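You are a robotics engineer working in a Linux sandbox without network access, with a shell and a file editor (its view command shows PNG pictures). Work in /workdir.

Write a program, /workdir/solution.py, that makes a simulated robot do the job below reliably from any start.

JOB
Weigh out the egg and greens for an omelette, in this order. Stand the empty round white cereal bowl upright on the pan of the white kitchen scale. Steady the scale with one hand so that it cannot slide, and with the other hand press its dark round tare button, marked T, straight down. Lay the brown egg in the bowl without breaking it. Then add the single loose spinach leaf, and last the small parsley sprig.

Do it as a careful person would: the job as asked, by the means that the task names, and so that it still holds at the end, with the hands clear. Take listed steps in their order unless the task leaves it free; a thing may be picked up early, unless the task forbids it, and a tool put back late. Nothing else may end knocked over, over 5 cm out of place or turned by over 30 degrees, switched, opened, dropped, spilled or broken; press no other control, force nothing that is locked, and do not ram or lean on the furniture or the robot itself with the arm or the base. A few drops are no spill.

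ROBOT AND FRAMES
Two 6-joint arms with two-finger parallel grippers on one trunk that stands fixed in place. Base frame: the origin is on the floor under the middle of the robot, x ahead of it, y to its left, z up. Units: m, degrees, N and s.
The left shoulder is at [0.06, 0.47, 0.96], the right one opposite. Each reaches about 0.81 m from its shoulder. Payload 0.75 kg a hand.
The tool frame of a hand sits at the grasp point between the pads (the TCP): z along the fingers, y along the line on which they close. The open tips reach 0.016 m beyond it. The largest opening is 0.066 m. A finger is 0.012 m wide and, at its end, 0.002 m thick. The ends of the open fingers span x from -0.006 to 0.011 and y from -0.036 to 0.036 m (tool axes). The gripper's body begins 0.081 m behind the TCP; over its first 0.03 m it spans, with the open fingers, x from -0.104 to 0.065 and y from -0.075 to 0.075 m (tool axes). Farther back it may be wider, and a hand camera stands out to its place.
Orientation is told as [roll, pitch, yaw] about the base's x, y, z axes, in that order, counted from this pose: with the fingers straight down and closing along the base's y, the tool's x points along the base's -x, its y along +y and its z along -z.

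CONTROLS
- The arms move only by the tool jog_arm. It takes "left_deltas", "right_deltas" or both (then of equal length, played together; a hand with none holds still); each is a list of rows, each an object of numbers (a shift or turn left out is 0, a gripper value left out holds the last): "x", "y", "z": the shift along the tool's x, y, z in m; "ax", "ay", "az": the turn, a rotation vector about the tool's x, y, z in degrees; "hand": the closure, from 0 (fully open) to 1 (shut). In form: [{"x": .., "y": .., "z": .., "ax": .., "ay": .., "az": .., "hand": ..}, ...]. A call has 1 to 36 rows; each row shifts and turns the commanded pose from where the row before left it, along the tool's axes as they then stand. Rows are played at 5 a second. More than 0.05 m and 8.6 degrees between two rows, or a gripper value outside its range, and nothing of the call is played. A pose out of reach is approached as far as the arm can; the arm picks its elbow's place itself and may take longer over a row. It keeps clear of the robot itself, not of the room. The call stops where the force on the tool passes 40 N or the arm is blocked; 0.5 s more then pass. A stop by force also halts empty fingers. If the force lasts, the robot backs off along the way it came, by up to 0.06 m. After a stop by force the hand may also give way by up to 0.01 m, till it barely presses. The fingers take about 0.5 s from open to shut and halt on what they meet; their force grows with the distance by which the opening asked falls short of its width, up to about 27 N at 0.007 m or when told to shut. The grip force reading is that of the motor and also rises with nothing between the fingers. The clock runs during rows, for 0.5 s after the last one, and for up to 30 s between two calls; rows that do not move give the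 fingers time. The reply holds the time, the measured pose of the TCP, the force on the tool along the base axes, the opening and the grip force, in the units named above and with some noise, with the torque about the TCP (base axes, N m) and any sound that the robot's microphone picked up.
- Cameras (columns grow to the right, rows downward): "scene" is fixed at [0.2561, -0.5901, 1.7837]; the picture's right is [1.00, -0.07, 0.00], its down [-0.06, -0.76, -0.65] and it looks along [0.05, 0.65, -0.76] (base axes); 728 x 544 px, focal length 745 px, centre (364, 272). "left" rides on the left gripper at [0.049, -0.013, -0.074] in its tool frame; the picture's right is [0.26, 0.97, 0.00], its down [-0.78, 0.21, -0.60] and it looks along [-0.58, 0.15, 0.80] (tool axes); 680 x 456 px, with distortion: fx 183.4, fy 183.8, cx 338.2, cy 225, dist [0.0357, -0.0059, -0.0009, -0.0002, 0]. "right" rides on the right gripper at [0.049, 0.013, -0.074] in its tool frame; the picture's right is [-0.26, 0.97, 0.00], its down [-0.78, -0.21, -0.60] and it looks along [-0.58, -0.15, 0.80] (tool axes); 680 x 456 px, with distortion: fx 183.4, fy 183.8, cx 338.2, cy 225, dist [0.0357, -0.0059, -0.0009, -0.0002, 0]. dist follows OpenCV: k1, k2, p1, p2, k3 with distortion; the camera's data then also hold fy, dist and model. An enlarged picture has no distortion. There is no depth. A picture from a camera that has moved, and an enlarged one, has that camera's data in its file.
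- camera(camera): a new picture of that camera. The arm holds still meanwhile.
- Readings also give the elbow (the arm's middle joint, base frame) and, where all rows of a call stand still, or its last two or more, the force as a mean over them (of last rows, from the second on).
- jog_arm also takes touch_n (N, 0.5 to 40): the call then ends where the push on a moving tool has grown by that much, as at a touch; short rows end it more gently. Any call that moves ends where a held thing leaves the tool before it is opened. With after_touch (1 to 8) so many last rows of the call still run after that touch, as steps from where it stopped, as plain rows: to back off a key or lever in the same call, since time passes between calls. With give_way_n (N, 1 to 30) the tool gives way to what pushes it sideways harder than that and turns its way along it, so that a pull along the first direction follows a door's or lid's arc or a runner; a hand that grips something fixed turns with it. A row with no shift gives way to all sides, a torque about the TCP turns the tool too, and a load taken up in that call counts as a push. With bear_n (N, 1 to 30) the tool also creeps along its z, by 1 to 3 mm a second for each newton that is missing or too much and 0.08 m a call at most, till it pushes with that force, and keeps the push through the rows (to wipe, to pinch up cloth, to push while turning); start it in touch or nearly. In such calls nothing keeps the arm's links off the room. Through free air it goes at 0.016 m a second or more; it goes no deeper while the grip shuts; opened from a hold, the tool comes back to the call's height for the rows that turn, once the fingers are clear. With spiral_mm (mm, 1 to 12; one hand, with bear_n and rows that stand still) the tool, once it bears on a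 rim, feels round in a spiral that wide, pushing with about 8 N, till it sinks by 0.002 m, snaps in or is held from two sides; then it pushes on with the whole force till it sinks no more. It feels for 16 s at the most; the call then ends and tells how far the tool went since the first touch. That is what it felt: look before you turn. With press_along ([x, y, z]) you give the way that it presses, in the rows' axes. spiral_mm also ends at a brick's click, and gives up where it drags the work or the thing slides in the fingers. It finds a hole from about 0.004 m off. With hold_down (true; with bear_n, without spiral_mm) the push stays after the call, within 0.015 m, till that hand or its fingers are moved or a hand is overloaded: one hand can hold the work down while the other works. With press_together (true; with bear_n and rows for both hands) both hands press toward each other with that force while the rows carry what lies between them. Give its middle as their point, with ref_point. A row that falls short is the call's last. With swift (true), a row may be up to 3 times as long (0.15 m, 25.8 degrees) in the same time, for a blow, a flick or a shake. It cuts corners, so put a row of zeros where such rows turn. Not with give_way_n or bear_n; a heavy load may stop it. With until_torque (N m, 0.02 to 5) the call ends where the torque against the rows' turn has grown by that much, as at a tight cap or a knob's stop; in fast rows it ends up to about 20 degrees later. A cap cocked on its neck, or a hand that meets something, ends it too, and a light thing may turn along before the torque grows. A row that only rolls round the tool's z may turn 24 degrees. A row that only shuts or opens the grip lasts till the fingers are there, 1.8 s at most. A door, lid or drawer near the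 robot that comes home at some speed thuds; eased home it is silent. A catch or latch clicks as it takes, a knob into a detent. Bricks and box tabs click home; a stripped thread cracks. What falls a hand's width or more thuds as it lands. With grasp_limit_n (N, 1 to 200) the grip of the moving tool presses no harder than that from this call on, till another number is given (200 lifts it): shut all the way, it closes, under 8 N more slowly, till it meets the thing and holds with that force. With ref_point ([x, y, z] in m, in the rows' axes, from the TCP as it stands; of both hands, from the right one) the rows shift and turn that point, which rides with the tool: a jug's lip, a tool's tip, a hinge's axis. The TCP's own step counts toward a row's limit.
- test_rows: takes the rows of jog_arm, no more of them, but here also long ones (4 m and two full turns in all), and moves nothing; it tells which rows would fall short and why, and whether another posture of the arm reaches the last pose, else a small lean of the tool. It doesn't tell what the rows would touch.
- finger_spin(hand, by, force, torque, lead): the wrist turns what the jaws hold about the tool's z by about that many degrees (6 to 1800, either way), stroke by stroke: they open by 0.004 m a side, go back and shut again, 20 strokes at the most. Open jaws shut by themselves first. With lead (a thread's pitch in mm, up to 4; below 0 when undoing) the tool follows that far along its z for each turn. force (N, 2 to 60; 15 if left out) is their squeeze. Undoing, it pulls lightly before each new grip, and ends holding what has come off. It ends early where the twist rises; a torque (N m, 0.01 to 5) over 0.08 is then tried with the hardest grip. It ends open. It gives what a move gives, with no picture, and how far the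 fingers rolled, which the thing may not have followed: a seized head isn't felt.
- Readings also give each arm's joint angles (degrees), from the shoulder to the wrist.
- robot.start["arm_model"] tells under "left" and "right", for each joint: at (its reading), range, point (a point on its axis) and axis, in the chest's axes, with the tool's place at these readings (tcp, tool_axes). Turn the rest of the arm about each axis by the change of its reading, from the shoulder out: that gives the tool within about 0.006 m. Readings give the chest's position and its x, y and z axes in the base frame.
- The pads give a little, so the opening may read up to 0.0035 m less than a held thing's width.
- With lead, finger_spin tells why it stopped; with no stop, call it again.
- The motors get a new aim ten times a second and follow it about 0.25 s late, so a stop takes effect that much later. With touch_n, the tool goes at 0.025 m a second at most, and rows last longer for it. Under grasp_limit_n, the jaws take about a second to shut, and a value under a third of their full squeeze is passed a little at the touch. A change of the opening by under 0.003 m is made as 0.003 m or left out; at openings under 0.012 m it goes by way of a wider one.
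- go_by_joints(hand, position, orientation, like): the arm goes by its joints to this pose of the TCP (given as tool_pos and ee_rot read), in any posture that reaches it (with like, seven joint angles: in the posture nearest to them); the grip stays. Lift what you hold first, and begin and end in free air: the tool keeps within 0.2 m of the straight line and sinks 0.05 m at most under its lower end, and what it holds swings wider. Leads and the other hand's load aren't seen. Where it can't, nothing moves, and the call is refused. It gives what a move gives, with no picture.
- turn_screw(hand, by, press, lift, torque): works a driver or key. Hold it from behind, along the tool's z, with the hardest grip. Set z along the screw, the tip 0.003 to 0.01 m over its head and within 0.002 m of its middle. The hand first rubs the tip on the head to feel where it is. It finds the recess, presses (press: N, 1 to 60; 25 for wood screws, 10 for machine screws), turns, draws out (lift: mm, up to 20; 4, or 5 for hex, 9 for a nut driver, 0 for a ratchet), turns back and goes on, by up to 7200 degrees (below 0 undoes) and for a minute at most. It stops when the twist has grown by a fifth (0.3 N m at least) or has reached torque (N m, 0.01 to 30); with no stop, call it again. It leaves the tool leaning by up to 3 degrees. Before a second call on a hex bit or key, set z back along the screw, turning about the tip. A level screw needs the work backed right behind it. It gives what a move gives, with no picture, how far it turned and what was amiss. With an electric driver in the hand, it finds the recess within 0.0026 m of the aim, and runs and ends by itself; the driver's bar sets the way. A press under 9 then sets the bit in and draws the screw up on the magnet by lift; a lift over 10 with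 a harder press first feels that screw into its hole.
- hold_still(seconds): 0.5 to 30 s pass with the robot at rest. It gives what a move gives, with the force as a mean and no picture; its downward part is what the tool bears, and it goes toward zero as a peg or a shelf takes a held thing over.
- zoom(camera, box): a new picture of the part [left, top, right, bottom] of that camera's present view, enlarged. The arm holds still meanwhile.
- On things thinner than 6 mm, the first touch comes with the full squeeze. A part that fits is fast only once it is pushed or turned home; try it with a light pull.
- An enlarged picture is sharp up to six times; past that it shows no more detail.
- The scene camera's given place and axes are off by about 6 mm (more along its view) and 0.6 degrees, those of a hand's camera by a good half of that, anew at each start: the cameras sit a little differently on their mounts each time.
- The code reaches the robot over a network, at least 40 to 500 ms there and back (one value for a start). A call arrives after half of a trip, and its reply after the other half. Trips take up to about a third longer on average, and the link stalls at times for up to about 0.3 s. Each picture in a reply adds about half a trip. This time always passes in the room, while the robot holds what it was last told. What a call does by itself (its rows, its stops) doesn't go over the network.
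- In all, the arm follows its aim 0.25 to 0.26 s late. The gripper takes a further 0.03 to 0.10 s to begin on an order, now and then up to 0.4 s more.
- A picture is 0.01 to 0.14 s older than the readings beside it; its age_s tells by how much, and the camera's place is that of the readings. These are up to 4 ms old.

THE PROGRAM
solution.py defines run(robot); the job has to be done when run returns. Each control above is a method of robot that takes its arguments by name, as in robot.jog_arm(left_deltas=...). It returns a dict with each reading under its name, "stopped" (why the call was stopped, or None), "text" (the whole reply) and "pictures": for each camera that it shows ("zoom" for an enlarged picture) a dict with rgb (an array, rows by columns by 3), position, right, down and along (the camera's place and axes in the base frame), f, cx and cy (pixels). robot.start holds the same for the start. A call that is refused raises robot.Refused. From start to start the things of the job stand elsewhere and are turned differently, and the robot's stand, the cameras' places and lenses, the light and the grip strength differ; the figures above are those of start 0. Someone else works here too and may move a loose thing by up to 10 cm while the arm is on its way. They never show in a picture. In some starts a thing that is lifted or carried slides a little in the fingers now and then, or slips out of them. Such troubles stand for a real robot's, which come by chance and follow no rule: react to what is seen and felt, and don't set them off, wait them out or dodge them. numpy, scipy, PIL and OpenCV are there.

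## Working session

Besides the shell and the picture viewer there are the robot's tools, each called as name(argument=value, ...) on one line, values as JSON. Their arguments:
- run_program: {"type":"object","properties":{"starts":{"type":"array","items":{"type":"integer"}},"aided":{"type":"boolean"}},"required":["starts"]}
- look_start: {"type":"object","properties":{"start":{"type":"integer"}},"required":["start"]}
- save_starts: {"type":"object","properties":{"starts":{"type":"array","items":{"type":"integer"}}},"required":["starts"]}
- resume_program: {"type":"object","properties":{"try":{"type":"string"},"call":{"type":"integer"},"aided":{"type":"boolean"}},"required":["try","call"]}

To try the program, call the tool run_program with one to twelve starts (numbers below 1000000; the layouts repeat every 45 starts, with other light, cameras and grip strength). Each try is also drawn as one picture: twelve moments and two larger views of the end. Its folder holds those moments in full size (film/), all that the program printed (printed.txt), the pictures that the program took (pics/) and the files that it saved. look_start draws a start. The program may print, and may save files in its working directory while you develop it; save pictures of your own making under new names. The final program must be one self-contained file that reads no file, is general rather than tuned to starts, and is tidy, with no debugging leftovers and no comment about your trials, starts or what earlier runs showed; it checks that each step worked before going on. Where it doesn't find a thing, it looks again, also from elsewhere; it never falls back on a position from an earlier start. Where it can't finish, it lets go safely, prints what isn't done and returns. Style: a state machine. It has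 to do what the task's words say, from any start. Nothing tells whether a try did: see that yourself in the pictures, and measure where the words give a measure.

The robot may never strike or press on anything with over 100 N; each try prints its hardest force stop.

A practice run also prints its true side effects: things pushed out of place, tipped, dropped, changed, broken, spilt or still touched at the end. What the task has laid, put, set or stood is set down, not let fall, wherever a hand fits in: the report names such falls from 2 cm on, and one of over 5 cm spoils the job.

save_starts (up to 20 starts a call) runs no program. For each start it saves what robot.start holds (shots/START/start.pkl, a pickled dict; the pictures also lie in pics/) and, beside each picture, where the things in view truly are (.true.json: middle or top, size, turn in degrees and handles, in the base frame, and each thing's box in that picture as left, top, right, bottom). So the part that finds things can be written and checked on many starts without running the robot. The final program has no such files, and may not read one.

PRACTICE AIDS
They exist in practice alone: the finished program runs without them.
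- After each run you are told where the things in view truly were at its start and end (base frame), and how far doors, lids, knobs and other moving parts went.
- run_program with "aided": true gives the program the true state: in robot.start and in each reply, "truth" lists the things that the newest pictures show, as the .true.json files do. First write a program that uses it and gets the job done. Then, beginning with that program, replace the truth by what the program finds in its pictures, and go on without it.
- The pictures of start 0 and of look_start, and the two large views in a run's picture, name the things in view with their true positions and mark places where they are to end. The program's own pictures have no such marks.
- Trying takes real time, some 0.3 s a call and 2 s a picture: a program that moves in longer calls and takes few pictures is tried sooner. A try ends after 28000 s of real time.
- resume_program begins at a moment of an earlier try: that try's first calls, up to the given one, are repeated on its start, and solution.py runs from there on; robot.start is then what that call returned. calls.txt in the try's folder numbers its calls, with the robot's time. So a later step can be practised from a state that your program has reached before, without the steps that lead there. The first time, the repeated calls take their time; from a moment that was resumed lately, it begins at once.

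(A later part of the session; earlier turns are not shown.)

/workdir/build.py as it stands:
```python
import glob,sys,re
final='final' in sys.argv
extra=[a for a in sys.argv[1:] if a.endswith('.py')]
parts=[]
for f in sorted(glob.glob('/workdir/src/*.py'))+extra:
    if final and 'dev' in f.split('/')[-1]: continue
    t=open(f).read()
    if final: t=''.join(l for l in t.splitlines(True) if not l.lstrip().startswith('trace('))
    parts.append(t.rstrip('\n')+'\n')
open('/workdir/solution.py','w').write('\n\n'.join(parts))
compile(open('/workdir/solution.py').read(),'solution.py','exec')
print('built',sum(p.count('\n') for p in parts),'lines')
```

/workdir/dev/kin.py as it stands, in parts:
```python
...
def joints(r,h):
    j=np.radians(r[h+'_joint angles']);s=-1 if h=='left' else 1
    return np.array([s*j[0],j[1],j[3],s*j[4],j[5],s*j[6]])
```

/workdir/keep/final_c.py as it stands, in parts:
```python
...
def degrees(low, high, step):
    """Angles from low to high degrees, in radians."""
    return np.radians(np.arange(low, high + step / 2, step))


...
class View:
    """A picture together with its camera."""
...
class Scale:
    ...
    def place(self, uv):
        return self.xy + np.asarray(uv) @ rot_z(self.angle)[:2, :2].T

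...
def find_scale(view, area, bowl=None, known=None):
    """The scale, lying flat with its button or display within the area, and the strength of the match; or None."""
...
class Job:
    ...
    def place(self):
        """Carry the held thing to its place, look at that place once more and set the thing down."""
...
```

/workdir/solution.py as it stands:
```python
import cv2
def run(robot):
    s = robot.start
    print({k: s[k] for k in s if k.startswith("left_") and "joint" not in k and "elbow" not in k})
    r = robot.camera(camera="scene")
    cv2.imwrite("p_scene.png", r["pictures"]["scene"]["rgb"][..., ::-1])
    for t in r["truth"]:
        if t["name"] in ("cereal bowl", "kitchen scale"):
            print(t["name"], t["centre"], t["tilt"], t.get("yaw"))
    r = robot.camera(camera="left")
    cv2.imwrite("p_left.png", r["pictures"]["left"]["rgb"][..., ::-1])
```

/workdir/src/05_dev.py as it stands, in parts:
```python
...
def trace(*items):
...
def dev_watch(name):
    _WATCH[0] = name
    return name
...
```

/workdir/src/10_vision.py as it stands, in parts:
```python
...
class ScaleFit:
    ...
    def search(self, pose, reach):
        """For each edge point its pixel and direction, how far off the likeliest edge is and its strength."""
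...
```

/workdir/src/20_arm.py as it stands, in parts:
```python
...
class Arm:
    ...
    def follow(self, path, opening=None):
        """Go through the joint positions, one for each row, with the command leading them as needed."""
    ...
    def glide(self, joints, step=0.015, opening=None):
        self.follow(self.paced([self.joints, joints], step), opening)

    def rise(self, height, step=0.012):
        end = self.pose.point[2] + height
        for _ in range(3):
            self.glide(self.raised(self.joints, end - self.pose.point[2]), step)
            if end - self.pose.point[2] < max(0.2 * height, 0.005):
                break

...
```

View /tmp/a.png

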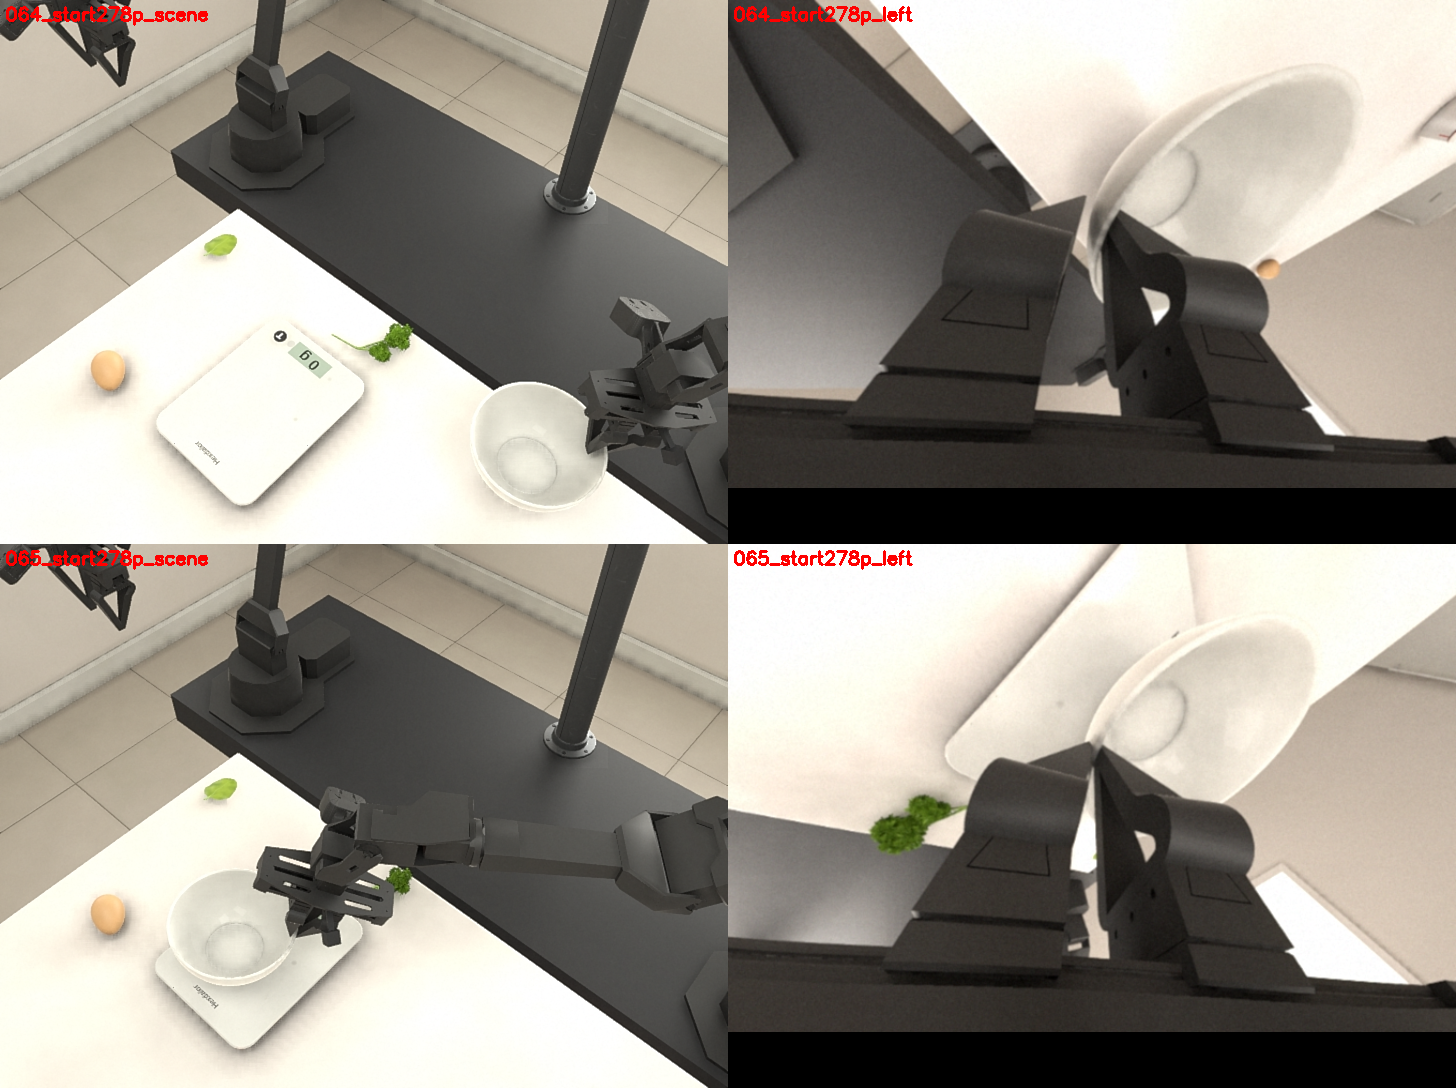

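```bash
cd /workdir
cat > dev/e30.py <<'E'
TRACE_FILE = "log.txt"
def run(robot):
    dev_watch("cereal bowl")
    arm = Arm(robot, "left")
    arm.lead = np.zeros(6)
    arm.rise(0.06)
    start = arm.joints.copy()
    for k in list(range(1, 9)) + list(range(7, -1, -1)) + list(range(1, 9)):
        j = start.copy(); j[0] -= np.radians(4) * k
        arm.glide(j, 0.018)
E
python3 build.py dev/e30.py
```

```text
built 2137 lines
```

resume_program(try="063_start278", call=28, aided=true)

```text
start 278: the program crashed; ended at 65 s after 2 calls; force stops 0; side effects: none; picture: runs/066_start278/film.png
truly, at the start (base frame, m): cereal bowl middle [0.312, 0.237, 0.934], turned 106.0 degrees; kitchen scale pan top [0.468, -0.06, 0.918], turned -90.0 degrees; kitchen scale middle [0.45, -0.06, 0.909], turned -90.0 degrees; kitchen scale tare button middle [0.364, -0.115, 0.919], slid to -0.0 (shut 0.0, open 0.002); egg middle [0.55, -0.242, 0.919], turned 147.0 degrees; spinach leaf middle [0.305, -0.309, 0.904], turned -173.0 degrees; parsley sprig middle [0.276, -0.023, 0.921], turned -85.0 degrees; top right island drawer middle [0.477, -0.03, 0.779], slid to 0.0 (shut 0.0, open 0.475)
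truly, at the end (base frame, m): cereal bowl middle [0.246, 0.297, 0.934], turned 107.0 degrees; kitchen scale pan top [0.468, -0.06, 0.918], turned -90.0 degrees; kitchen scale middle [0.45, -0.06, 0.909], turned -90.0 degrees; kitchen scale tare button middle [0.364, -0.115, 0.919], slid to -0.0 (shut 0.0, open 0.002); egg middle [0.55, -0.242, 0.919], turned 147.0 degrees; spinach leaf middle [0.305, -0.309, 0.904], turned -173.0 degrees; parsley sprig middle [0.276, -0.023, 0.921], turned -85.0 degrees
truly, parts that move: kitchen scale tare button slides from 0 (shut) to 2 (open) mm: -0 at the start, -0 to -0 on the way, -0 at the end; top right island drawer slides from 0 (shut) to 475 (open) mm: 0 at the start, 0 to 0 on the way, 0 at the end
Traceback (most recent call last):
  File "solution.py", line 2149, in run
    arm.glide(j, 0.018)
    ~~~~~~~~~^^^^^^^^^^
  File "solution.py", line 883, in glide
    self.follow(self.paced([self.joints, joints], step), opening)
    ~~~~~~~~~~~^^^^^^^^^^^^^^^^^^^^^^^^^^^^^^^^^^^^^^^^^^^^^^^^^^
  File "solution.py", line 863, in follow
    self.jog(rows)
    ~~~~~~~~^^^^^^
  File "solution.py", line 847, in jog
    raise Setback(f"the {self.side} arm was " + reply["stopped"].split(";")[0])
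<run_path>.Setback: the left arm was stopped in row 1 (left hand): the held thing left the tool
```

```bash
cd /workdir && grep jog runs/066_start278/log.txt | cut -c1-170
```

```text
  jog left 63.7000 7 [0.2435 0.2929 1.0501] L 0.282 F 7 -4.9000 o 0.0139   | [0.267, 0.275, 0.949] tilt 40
  jog left 65.0000 2 [0.242  0.2921 1.0529] L 0.282 F 5 -4.5000 o 0.0000  STOP stopped in row 1 (left hand): the held thing left the tool; the commanded pose is now the m
```

```bash
cd /workdir && cat > dev/e30.py <<'E'
TRACE_FILE = "log.txt"
def run(robot):
    dev_watch("cereal bowl")
    arm = Arm(robot, "left")
    arm.lead = np.zeros(6)
    try:
        for k in range(12):
            arm.jog([{}])
        start = arm.joints.copy()
        for k in list(range(1, 7)) + list(range(5, -1, -1)) + list(range(1, 7))+ list(range(5, -1, -1)):
            j = start.copy(); j[0] -= np.radians(3) * k
            arm.follow([j])
    except Setback as e:
        trace(e)
E
python3 build.py dev/e30.py
```

```text
built 2141 lines
```

resume_program(try="063_start278", call=28, aided=true)

```text
start 278: the program ran to its end; ended at 102 s after 36 calls; force stops 0; side effects: cereal bowl is still touched; picture: runs/067_start278/film.png
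truly, at the start (base frame, m): cereal bowl middle [0.312, 0.237, 0.934], turned 106.0 degrees; kitchen scale pan top [0.468, -0.06, 0.918], turned -90.0 degrees; kitchen scale middle [0.45, -0.06, 0.909], turned -90.0 degrees; kitchen scale tare button middle [0.364, -0.115, 0.919], slid to -0.0 (shut 0.0, open 0.002); egg middle [0.55, -0.242, 0.919], turned 147.0 degrees; spinach leaf middle [0.305, -0.309, 0.904], turned -173.0 degrees; parsley sprig middle [0.276, -0.023, 0.921], turned -85.0 degrees; top right island drawer middle [0.477, -0.03, 0.779], slid to 0.0 (shut 0.0, open 0.475)
truly, at the end (base frame, m): cereal bowl middle [0.312, 0.238, 0.967], turned 107.0 degrees; kitchen scale pan top [0.468, -0.06, 0.918], turned -90.0 degrees; kitchen scale middle [0.45, -0.06, 0.909], turned -90.0 degrees; kitchen scale tare button middle [0.364, -0.115, 0.919], slid to -0.0 (shut 0.0, open 0.002); egg middle [0.55, -0.242, 0.919], turned 147.0 degrees; spinach leaf middle [0.305, -0.309, 0.904], turned -173.0 degrees; parsley sprig middle [0.276, -0.023, 0.921], turned -85.0 degrees; top right island drawer middle [0.477, -0.03, 0.779], slid to 0.0 (shut 0.0, open 0.475)
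truly, parts that move: kitchen scale tare button slides from 0 (shut) to 2 (open) mm: -0 at the start, -0 to -0 on the way, -0 at the end; top right island drawer slides from 0 (shut) to 475 (open) mm: 0 at the start, 0 to 0 on the way, 0 at the end
```

```bash
cd /workdir && grep jog runs/067_start278/log.txt | cut -c1-150
```

```text
  jog left 62.5000 1 [0.2537 0.2811 0.9897] L 0.283 F 14 -1.7000 o 0.0097   | [0.31, 0.239, 0.969] tilt 3
  jog left 63.6000 1 [0.2536 0.2812 0.9895] L 0.283 F 14 -1.4000 o 0.0097   | [0.309, 0.239, 0.968] tilt 3
  jog left 64.7000 1 [0.2531 0.2814 0.9894] L 0.283 F 14 -2.1000 o 0.0097   | [0.309, 0.239, 0.968] tilt 3
  jog left 65.8000 1 [0.253  0.2815 0.9893] L 0.282 F 13 -3.2000 o 0.0097   | [0.309, 0.239, 0.968] tilt 3
  jog left 66.9000 1 [0.2529 0.2817 0.9892] L 0.282 F 12 -2.8000 o 0.0097   | [0.309, 0.239, 0.968] tilt 3
  jog left 68.0000 1 [0.2529 0.2818 0.9891] L 0.282 F 12 -3.2000 o 0.0097   | [0.309, 0.239, 0.968] tilt 3
  jog left 69.2000 1 [0.2528 0.2819 0.9891] L 0.282 F 11 -3.5000 o 0.0097   | [0.309, 0.24, 0.968] tilt 3
  jog left 70.3000 1 [0.2527 0.2822 0.9892] L 0.282 F 12 -4.0000 o 0.0097   | [0.309, 0.24, 0.968] tilt 3
  jog left 71.4000 1 [0.2526 0.2822 0.9892] L 0.282 F 11 -4.6000 o 0.0097   | [0.309, 0.24, 0.968] tilt 3
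  jog left 72.5000 1 [0.2526 0.2823 0.9892] L 0.282 F 10 -4.9000 o 0.0097   | [0.309, 0.24, 0.968] tilt 3
  jog left 73.6000 1 [0.2525 0.2824 0.9892] L 0.282 F 10 -3.5000 o 0.0097   | [0.309, 0.24, 0.968] tilt 3
  jog left 74.7000 1 [0.2525 0.2824 0.9892] L 0.282 F 9 -4.1000 o 0.0097   | [0.309, 0.24, 0.968] tilt 3
  jog left 75.8000 1 [0.2439 0.2735 0.9893] L 0.282 F 10 -9.2000 o 0.0097   | [0.298, 0.229, 0.968] tilt 3
  jog left 76.9000 1 [0.2322 0.2629 0.9893] L 0.282 F 10 -4.5000 o 0.0097   | [0.284, 0.216, 0.968] tilt 2
  jog left 78.1000 1 [0.2199 0.2532 0.99  ] L 0.282 F 14 0.3000 o 0.0097   | [0.268, 0.204, 0.968] tilt 3
  jog left 79.2000 1 [0.2106 0.2482 0.9899] L 0.282 F 15 -1.1000 o 0.0097   | [0.256, 0.197, 0.968] tilt 2
  jog left 80.3000 1 [0.1982 0.2389 0.9892] L 0.281 F 6 4.9000 o 0.0097   | [0.242, 0.186, 0.968] tilt 3
  jog left 81.5000 1 [0.1841 0.2327 0.9893] L 0.282 F 11 -9.0000 o 0.0162   | [0.219, 0.187, 0.943] tilt 18
  jog left 82.6000 1 [0.1969 0.2398 0.9896] L 0.282 F 6 -1.4000 o 0.0097   | [0.24, 0.185, 0.965] tilt 3
  jog left 83.7000 1 [0.2074 0.2454 0.9897] L 0.282 F 4 3.9000 o 0.0097   | [0.255, 0.193, 0.966] tilt 4
  jog left 85.0000 1 [0.2221 0.2549 0.9877] L 0.281 F 4 0.0000 o 0.0097   | [0.272, 0.205, 0.964] tilt 3
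  jog left 86.1000 1 [0.23   0.2613 0.9876] L 0.281 F 7 -5.8000 o 0.0097   | [0.282, 0.213, 0.964] tilt 3
  jog left 87.3000 1 [0.2416 0.2726 0.9914] L 0.281 F 13 -10.4000 o 0.0097   | [0.297, 0.227, 0.968] tilt 4
  jog left 88.4000 1 [0.2518 0.2839 0.987 ] L 0.281 F 16 -10.7000 o 0.0097   | [0.309, 0.241, 0.963] tilt 3
  jog left 89.5000 1 [0.2454 0.2734 0.9889] L 0.283 F 10 -9.1000 o 0.0097   | [0.301, 0.228, 0.965] tilt 3
  jog left 90.7000 1 [0.232  0.2626 0.9934] L 0.282 F 15 0.7000 o 0.0097   | [0.285, 0.214, 0.971] tilt 4
  jog left 91.8000 1 [0.2193 0.2554 0.9879] L 0.282 F 2 0.4000 o 0.0097   | [0.269, 0.206, 0.963] tilt 3
  jog left 92.9000 1 [0.2091 0.2459 0.9882] L 0.282 F 2 0.0000 o 0.0097   | [0.256, 0.194, 0.964] tilt 3
  jog left 94.1000 1 [0.198  0.2384 0.9921] L 0.282 F 15 1.7000 o 0.0097   | [0.243, 0.184, 0.969] tilt 4
  jog left 95.2000 1 [0.1868 0.2323 0.9876] L 0.281 F 2 2.4000 o 0.0097   | [0.228, 0.177, 0.963] tilt 3
  jog left 96.3000 1 [0.1955 0.2391 0.9869] L 0.281 F 11 -6.1000 o 0.0097   | [0.239, 0.185, 0.962] tilt 3
  jog left 97.4000 1 [0.2101 0.2486 0.9901] L 0.281 F 12 -11.8000 o 0.0097   | [0.257, 0.196, 0.966] tilt 3
  jog left 98.5000 1 [0.2214 0.2528 0.9901] L 0.283 F 15 -7.9000 o 0.0097   | [0.271, 0.202, 0.966] tilt 4
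  jog left 99.6000 1 [0.233  0.262  0.9892] L 0.282 F 6 2.0000 o 0.0097   | [0.285, 0.214, 0.965] tilt 3
  jog left 100.7000 1 [0.2418 0.2728 0.9886] L 0.282 F 14 -6.0000 o 0.0097   | [0.297, 0.227, 0.964] tilt 3
  jog left 101.8000 1 [0.2537 0.2812 0.9904] L 0.281 F 15 1.2000 o 0.0097   | [0.311, 0.238, 0.967] tilt 4
```

```bash
cd /workdir
sed -n '1,75p' runs/063_start279/calls.txt | tr '\n' ';'; echo; ls runs/063_start279/pics | grep png | head -45 | tr '\n' ' '; grep -l '"position": \[[0-9.-]*, [0-9.-]*, 1\.[6-9]' runs/063_start279/pics/*.json | head -14
```

```text
1 1.6 s zoom;2 6.7 s jog_arm;3 9.2 s jog_arm;4 9.2 s zoom;5 11.2 s jog_arm;6 11.2 s zoom;7 11.7 s zoom;8 15.5 s jog_arm;9 19.7 s jog_arm;10 19.8 s zoom;11 21.7 s jog_arm;12 21.8 s zoom;13 26.8 s jog_arm;14 26.9 s zoom;15 27.5 s zoom;16 28.3 s zoom;17 29.0 s zoom;18 33.9 s jog_arm;19 34.0 s zoom;20 35.8 s jog_arm;21 35.9 s zoom;22 40.0 s jog_arm;23 44.2 s jog_arm;24 44.2 s zoom;25 46.1 s jog_arm;26 46.1 s zoom;27 51.3 s jog_arm;28 51.3 s zoom;29 52.0 s zoom;30 56.7 s jog_arm;31 56.8 s zoom;32 58.5 s jog_arm;33 58.6 s zoom;34 62.7 s jog_arm;35 66.9 s jog_arm;36 67.0 s zoom;37 68.8 s jog_arm;38 68.8 s zoom;39 74.0 s jog_arm;40 74.1 s zoom;41 75.6 s zoom;42 82.0 s jog_arm;43 82.0 s zoom;44 87.0 s jog_arm;45 87.1 s zoom;46 88.5 s jog_arm;47 88.5 s zoom;48 89.9 s jog_arm;49 91.1 s jog_arm;50 92.2 s jog_arm;51 93.4 s jog_arm;52 94.6 s jog_arm;53 95.3 s jog_arm;54 97.1 s jog_arm;55 97.2 s zoom;56 102.7 s jog_arm;57 102.8 s zoom;58 103.2 s zoom;59 104.7 s jog_arm;60 105.7 s jog_arm;61 106.4 s jog_arm;62 107.4 s jog_arm;63 108.2 s jog_arm;64 108.9 s jog_arm;65 110.5 s jog_arm;66 112.5 s jog_arm;67 116.0 s jog_arm;68 116.0 s zoom;69 122.7 s jog_arm;70 127.4 s jog_arm;71 127.5 s zoom;72 128.9 s jog_arm;73 128.9 s zoom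;74 130.6 s jog_arm;75 131.5 s jog_arm;
000_left.png 000_right.png 000_scene.png 001_zoom.png 005_zoom.png 007_zoom.png 008_zoom.png 012_zoom.png 015_zoom.png 018_zoom.png 019_zoom.png 020_zoom.png 021_zoom.png 024_zoom.png 026_zoom.png 030_zoom.png 033_zoom.png 036_zoom.png 037_zoom.png 040_zoom.png 042_zoom.png 046_zoom.png 049_zoom.png 052_zoom.png 053_zoom.png 056_zoom.png 059_zoom.png 061_zoom.png 070_zoom.png 073_zoom.png 074_zoom.png 086_zoom.png 090_zoom.png 092_zoom.png 103_zoom.png 104_zoom.png 106_zoom.png 107_zoom.png 119_zoom.png 123_zoom.png 124_zoom.png 139_zoom.png 161_zoom.png 165_zoom.png 168_zoom.png runs/063_start279/pics/000_scene.json
runs/063_start279/pics/018_zoom.json
runs/063_start279/pics/019_zoom.json
runs/063_start279/pics/020_zoom.json
runs/063_start279/pics/021_zoom.json
runs/063_start279/pics/036_zoom.json
runs/063_start279/pics/037_zoom.json
runs/063_start279/pics/052_zoom.json
runs/063_start279/pics/053_zoom.json
runs/063_start279/pics/070_zoom.json
runs/063_start279/pics/073_zoom.json
runs/063_start279/pics/103_zoom.json
runs/063_start279/pics/106_zoom.json
runs/063_start279/pics/123_zoom.json
```

View /workdir/runs/063_start279/film.png

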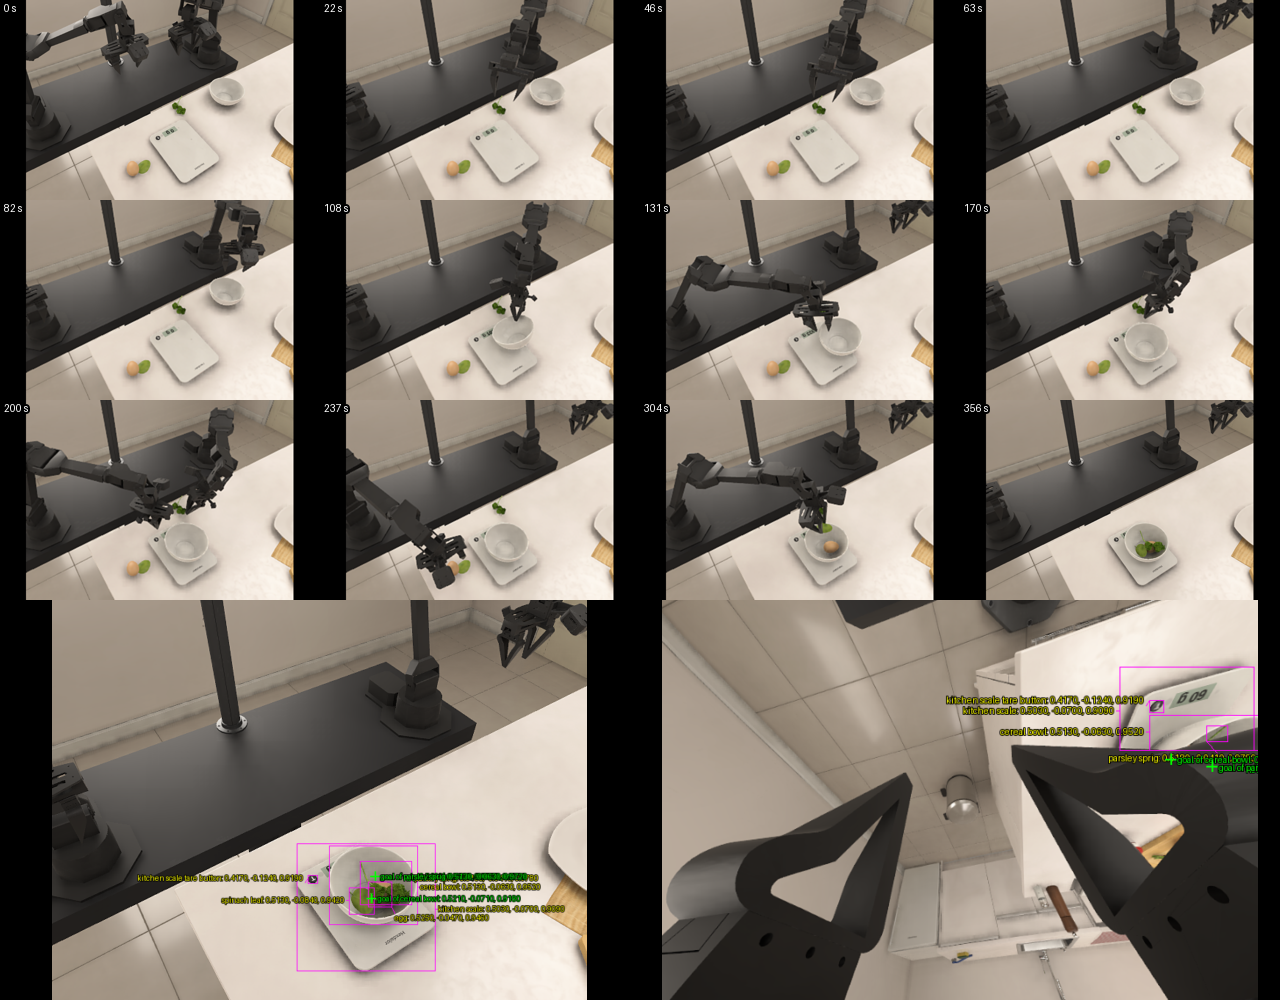

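```bash
cd /workdir && python3 build.py >/dev/null && cat > /tmp/t.py <<'E'
import json,sys,cv2,numpy as np
sys.path.insert(0,'/workdir')
import solution as S
S.TRACE_FILE=''
def load(r,n):
    d=json.load(open(f'/workdir/runs/{r}/pics/{n}.json')); d['rgb']=cv2.imread(f'/workdir/runs/{r}/pics/{n}.png')[...,::-1].copy(); return S.View(d)
r='063_start279'
known=None
for n in '000_scene 018_zoom 019_zoom 020_zoom 021_zoom 036_zoom 037_zoom 052_zoom 053_zoom 070_zoom 073_zoom 103_zoom 106_zoom 123_zoom'.split():
    v=load(r,n)
    a=S.find_scale(v,S.WORK_AREA,None,None); b=S.find_scale(v,S.WORK_AREA,None,known)
    print(n,[(f[0].xy.round(4),round(np.degrees(f[0].angle),1),f[0].place(S.BUTTON).round(4),round(f[1],2)) if f else None for f in (a,b)])
    known=b[0] if b else known
E
python3 /tmp/t.py; sed -n 366,418p keep/final_c.py
```

```text
000_scene [(array([ 0.5122, -0.0718]), np.float64(180.7), array([ 0.4263, -0.1278]), np.float32(0.62)), (array([ 0.5122, -0.0718]), np.float64(180.7), array([ 0.4263, -0.1278]), np.float32(0.62))]
018_zoom [(array([ 0.5075, -0.0754]), np.float64(179.5), array([ 0.4205, -0.1296]), np.float32(0.58)), (array([ 0.5075, -0.0754]), np.float64(179.5), array([ 0.4205, -0.1296]), np.float32(0.58))]
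019_zoom [(array([ 0.5125, -0.0719]), np.float64(180.6), array([ 0.4266, -0.1277]), np.float32(0.58)), (array([ 0.5125, -0.0719]), np.float64(180.6), array([ 0.4266, -0.1277]), np.float32(0.58))]
020_zoom [(array([ 0.5075, -0.0754]), np.float64(179.6), array([ 0.4206, -0.1298]), np.float32(0.56)), (array([ 0.5075, -0.0753]), np.float64(179.6), array([ 0.4206, -0.1297]), np.float32(0.56))]
021_zoom [(array([ 0.5076, -0.0751]), np.float64(179.4), array([ 0.4205, -0.1292]), np.float32(0.58)), (array([ 0.5075, -0.0751]), np.float64(179.5), array([ 0.4205, -0.1293]), np.float32(0.58))]
036_zoom [(array([ 0.5122, -0.0718]), np.float64(180.6), array([ 0.4264, -0.1278]), np.float32(0.59)), (array([ 0.5124, -0.0719]), np.float64(180.6), array([ 0.4265, -0.1278]), np.float32(0.59))]
037_zoom [(array([ 0.5079, -0.0718]), np.float64(180.8), array([ 0.4222, -0.128 ]), np.float32(0.65)), (array([ 0.5079, -0.0718]), np.float64(180.8), array([ 0.4222, -0.128 ]), np.float32(0.65))]
052_zoom [(array([ 0.5127, -0.075 ]), np.float64(179.3), array([ 0.4255, -0.1289]), np.float32(0.55)), (array([ 0.5127, -0.075 ]), np.float64(179.3), array([ 0.4255, -0.1289]), np.float32(0.55))]
053_zoom [(array([ 0.5124, -0.0719]), np.float64(180.6), array([ 0.4265, -0.1279]), np.float32(0.59)), (array([ 0.5124, -0.072 ]), np.float64(180.6), array([ 0.4264, -0.1278]), np.float32(0.59))]
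070_zoom [(array([ 0.5128, -0.0713]), np.float64(180.5), array([ 0.4268, -0.1271]), np.float32(0.53)), (array([ 0.5128, -0.0713]), np.float64(180.5), array([ 0.4268, -0.1271]), np.float32(0.53))]
073_zoom [(array([ 0.5111, -0.0814]), np.float64(179.5), array([ 0.4241, -0.1356]), np.float32(0.44)), (array([ 0.5111, -0.0814]), np.float64(179.5), array([ 0.4241, -0.1356]), np.float32(0.44))]
103_zoom [(array([ 0.5111, -0.0814]), np.float64(179.4), array([ 0.4241, -0.1355]), np.float32(0.45)), (array([ 0.5111, -0.0814]), np.float64(179.4), array([ 0.4241, -0.1355]), np.float32(0.45))]
106_zoom [(array([ 0.5109, -0.0814]), np.float64(179.5), array([ 0.4239, -0.1356]), np.float32(0.42)), (array([ 0.5109, -0.0814]), np.float64(179.4), array([ 0.4239, -0.1356]), np.float32(0.42))]
123_zoom [(array([ 0.5109, -0.0813]), np.float64(179.3), array([ 0.4237, -0.1351]), np.float32(0.4)), (array([ 0.511 , -0.0812]), np.float64(179.2), array([ 0.4237, -0.1351]), np.float32(0.4))]
    weight = size / (size + 0.04) * ~morph(plan.hidden | (plan.colour > 0.2), cv2.MORPH_DILATE, 2)
    offsets = np.arange(-54, 55) * step
    spoke = offsets[None, :] + 1j * offsets[:, None] + 1e-9
    inner, outer = (np.exp(-0.5 * ((np.abs(spoke) - r) / 0.0013) ** 2)
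                    for r in (RIM_RADIUS - 0.002, RIM_RADIUS + 0.002))
    votes = 0.0
    for power, ring in ((1, inner - 0.5 * outer), (2, 0.5 * (inner + outer))):
        field, kernel = weight * (slope / size) ** power, ring * (spoke / np.abs(spoke)) ** power
        for part in (np.real, np.imag):
            votes = votes + cv2.filter2D(part(field).astype(np.float32), -1, part(kernel).astype(np.float32),
                                         borderType=cv2.BORDER_CONSTANT)
    votes[np.any((plan.xy < area[0]) | (plan.xy > area[1]), -1)] = 0
    peaks = (votes == ndimage.maximum_filter(votes, 15)) & (votes > 0.6 * votes.max()) & (votes > 0)
    # From close by, a small error in the camera's height changes the rim's apparent size.
    shifts = np.arange(-0.004, 0.0041, 0.0008)
    fits = np.array(list(product(shifts, shifts, RIM_RADIUS + np.arange(-0.0045, 0.005, 0.0015))))
    best = None
    for xy in plan.xy[peaks][np.argsort(-votes[peaks])[:3]]:
        strengths = rim_strength(Plan(view, around(xy, 0.095), z, 0.0007), xy + fits[:, :2], fits[:, 2])
        if best is None or strengths.max() > best[1]:
            best = xy + fits[np.argmax(strengths), :2], strengths.max()
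    return best


def behind_bowl(eye, points, bowl):
    """Which of the points the bowl may hide from the eye."""
    rays = points - eye
    return np.any([norm((eye + rays * (bowl[2] + height - eye[2]) / rays[:, 2:] - bowl)[:, :2]) < radius
                   for height, radius in ((BOWL_HEIGHT, 0.083), (0.03, 0.072))], 0)


# ---------------------------------------------------------------- finding the scale

@dataclass
class Scale:
    xy: np.ndarray
    angle: float

    def place(self, uv):
        return self.xy + np.asarray(uv) @ rot_z(self.angle)[:2, :2].T

    def local(self, xy):
        return (np.asarray(xy)[..., :2] - self.xy) @ rot_z(self.angle)[:2, :2]

    def corners(self, margin=0.0):
        return at(self.place((SCALE_HALF + margin) * [[1, 1], [1, -1], [-1, -1], [-1, 1]]), SCALE_TOP)


def box_edges(middle, half, corner, spacing):
    """Points along a rectangle's straight sides, and the outward directions there."""
    points, normals = [], []
    for axis in (0, 1):
        reach = half[1 - axis] - corner
```

```bash
cd /workdir && python3 - <<'E'
import cv2,numpy as np
r='/workdir/runs/063_start279/'
names=['pics/061_zoom','pics/070_zoom','pics/073_zoom','pics/074_zoom','film/05_108s','pics/086_zoom']
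ims=[]
for n in names:
    im=cv2.imread(r+n+'.png'); s=min(520/im.shape[1],390/im.shape[0]); im=cv2.resize(im,None,fx=s,fy=s)
    c=np.zeros((390,520,3),np.uint8); c[:im.shape[0],:im.shape[1]]=im; cv2.putText(c,n,(5,20),0,.6,(0,0,255),2); ims.append(c)
cv2.imwrite('/tmp/a.png',np.vstack([np.hstack(ims[i:i+3]) for i in (0,3)]))
E
ls dev; ls shots | wc -l; ls shots/3 shots/3/pics
```

```text
b1.py
b2.py
b3.py
b4.py
b5.py
b6.py
base0.py
bo.py
bo2.py
bowlset.py
c1.py
common.py
dr.py
drag.py
e1.py
e10.py
e11.py
e12.py
e13.py
e14.py
e15.py
e16.py
e17.py
e18.py
e2.py
e3.py
e30.py
e4.py
e5.py
e6.py
e7.py
e8.py
e9.py
egg.py
endframes.py
eo.py
f1.py
fin.py
fits.pkl
force_slide.py
fstat.py
g1.py
g2.py
g3.py
g4.py
kin.py
l1.py
last.py
leaf.py
leafmap.py
leafmap2.py
lib.py
lint.py
m1.py
m2.py
mont.py
p0.py
p1.py
p10.py
p11.py
p12.py
p13.py
p14.py
p15.py
p16.py
p2.py
p20.py
p21.py
p22.py
p23.py
p24.py
p3.py
p4.py
p5.py
p6.py
p7.py
p8.py
p9.py
pg.py
probe.py
rear.py
rel.py
s1.py
s2.py
s3.py
show.py
slips.py
st.py
st2.py
steady.py
sum.py
t1.py
t2.py
t3.py
t4.py
t5.py
t6.py
t7.py
t8.py
t9.py
tab.py
v1.py
v2.py
view0.py
100
shots/3:
pics
start.pkl

shots/3/pics:
000_left.json
000_left.png
000_left.true.json
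000_right.json
000_right.png
000_right.true.json
000_scene.json
000_scene.png
000_scene.true.json
```

View /tmp/a.png

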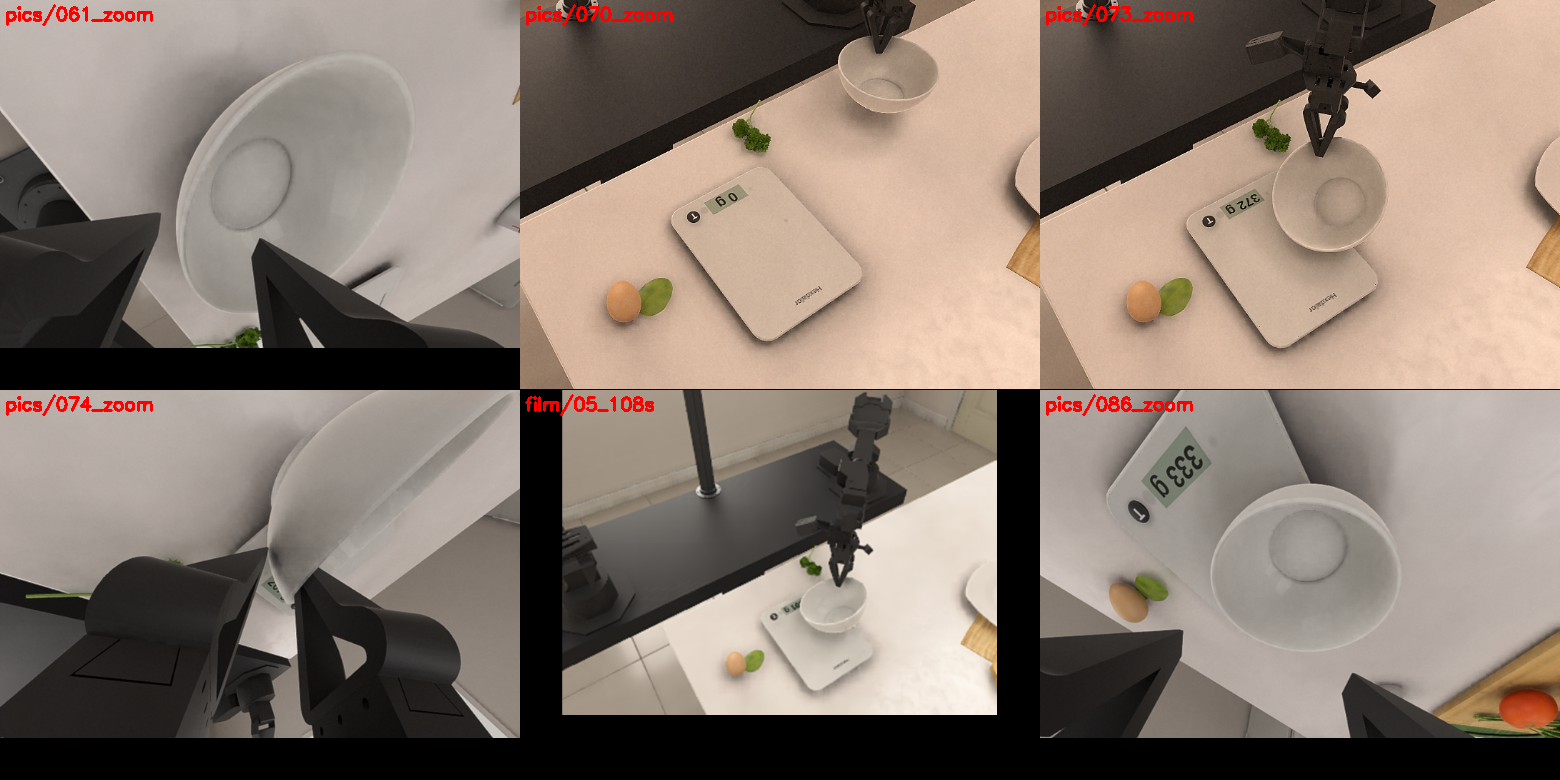

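```bash
cd /workdir && cat > dev/bs.py <<'E'
import glob,re,sys
n=0
for f in sorted(glob.glob('/workdir/runs/*/log.txt')):
    if len(sys.argv)>1 and not any(f.split('/')[-2].startswith(a) for a in sys.argv[1:]): continue
    L=open(f).read().splitlines()
    k=0
    while k<len(L):
        if L[k].startswith('=====') and 'PLACE' in L[k] and 'bowl' in L[k]:
            prev=[l for l in L[:k] if l.startswith('  jog')][-2:]
            e=k+1
            while e<len(L) and not L[e].startswith('====='): e+=1
            js=prev+[l for l in L[k:e] if l.startswith('  jog')]
            os_=[float(re.search(r' o ([\d.]+)',l).group(1)) for l in js]
            t=[re.search(r'tilt (\d+)',l) for l in js]; t=[int(x.group(1)) if x else -1 for x in t]
            held=[o for o in os_ if o<0.035]
            n+=1
            if max(held)-min(held)>0.0012 or max(t)>10:
                print(f.split('/')[-2],' '.join('%.1f/%d'%(1000*o,x) for o,x in zip(os_,t)))
            k=e
        else: k+=1
print(n,'carries')
E
python3 dev/bs.py | cut -c1-200 | tail -40
```

```text
020_start0 10.3/0 8.7/3 8.7/1 8.7/1 8.4/1 8.4/2 8.4/3 8.4/3 8.4/3 8.4/2 42.6/0 42.6/0
020_start17 11.1/0 9.6/3 9.6/4 9.6/3 9.6/2 9.6/2 9.6/2 9.6/2 9.6/1 41.6/0 41.6/0
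026_start9 11.0/1 9.4/3 9.4/3 9.4/3 9.4/3 9.4/3 9.4/3 9.4/3 9.4/2 9.4/2 42.3/0 42.3/0
027_start31 9.9/0 15.1/17 9.1/7 9.1/7 9.1/6 9.1/5 9.1/6 9.1/6 42.1/0 42.1/0
028_start59 9.8/3 10.1/5 10.1/7 10.1/6 10.1/5 10.1/5 9.9/6 4.3/9 42.2/0 42.2/0
028_start61 10.2/0 9.0/2 9.0/4 9.0/3 9.0/2 9.0/2 9.0/1 9.0/0 9.0/1 9.0/1 41.9/0 41.9/0
028_start66 9.9/1 15.6/17 3.1/6 3.1/5 3.1/4 3.1/4 3.1/4 42.1/0 42.1/0
030_start68 10.8/0 9.6/3 9.8/3 9.8/3 9.8/1 9.8/1 9.8/1 9.8/1 9.6/0 41.8/0 41.8/0
030_start75 10.4/1 8.9/3 8.9/2 8.9/1 8.9/1 8.9/1 8.9/1 8.9/1 8.9/1 41.8/0 41.8/0
030_start76 11.2/0 9.6/3 9.6/3 9.6/2 9.6/1 9.6/2 9.6/2 9.6/2 9.6/1 41.6/0 41.6/0
030_start79 10.4/0 8.9/4 8.9/1 8.9/1 8.9/2 8.9/2 8.9/2 8.9/2 41.8/0 41.8/0
032_start102 10.1/1 3.2/2 3.5/48 3.2/48 3.2/47 3.2/47 0.0/19
032_start115 10.9/0 9.6/3 9.6/3 9.6/3 9.6/2 9.6/2 9.6/2 9.6/1 9.6/0 41.6/0 41.6/0
032_start91 9.7/1 14.0/13 9.7/6 9.7/5 9.7/5 9.7/4 9.7/4 9.7/4 41.7/0 41.7/0
035_start31 9.9/1 8.6/2 8.6/3 8.6/2 8.6/1 8.6/1 8.6/1 8.6/1 8.6/1 8.6/0 41.6/0 41.6/0
035_start76 9.6/1 9.6/1 8.6/4 8.6/3 8.3/3 8.3/3 8.3/3 8.3/3 8.3/3 42.4/0 42.4/0
036_start31 11.2/0 10.9/1 9.9/5 9.9/5 9.9/5 9.9/4 9.9/4 9.9/4 9.9/4 41.9/0 41.9/0
036_start31 10.4/1 9.1/2 9.1/3 9.1/4 9.1/2 9.1/2 9.1/2 9.1/1 9.1/2 8.8/1 41.9/0 41.9/0
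037_start76 10.9/0 9.6/2 9.6/3 9.6/2 9.6/1 9.6/1 9.6/0 9.6/0 9.6/0 41.6/0 41.6/0
038_start121 10.7/1 9.2/2 9.2/4 9.2/4 9.2/3 9.2/3 9.2/3 9.2/3 9.2/2 9.2/2 42.2/0 42.2/0
039_start122 9.9/0 9.0/1 9.0/5 9.0/4 9.0/4 9.0/4 9.0/4 9.0/3 8.6/2 41.6/0 41.6/0
040_start203 11.1/-1 12.2/-1 10.7/-1 10.7/-1 10.7/-1 10.7/-1 10.7/-1 10.7/-1 10.7/-1 41.7/-1 41.7/-1
040_start208 10.3/-1 8.7/-1 8.7/-1 8.7/-1 8.7/-1 8.7/-1 8.7/-1 8.7/-1 8.7/-1 8.7/-1 41.6/-1 41.6/-1
040_start211 10.4/-1 9.0/-1 9.0/-1 9.0/-1 9.0/-1 9.0/-1 9.0/-1 9.0/-1 9.0/-1 8.7/-1 41.8/-1 41.8/-1
048_start238 9.9/2 9.9/2 17.2/22 9.4/6 9.4/4 9.4/3 9.4/3 42.4/0 42.4/0
048_start239 10.6/1 10.6/6 4.0/5 4.0/5 4.0/4 4.0/4 4.0/4 41.8/0 41.8/0
296 carries
```

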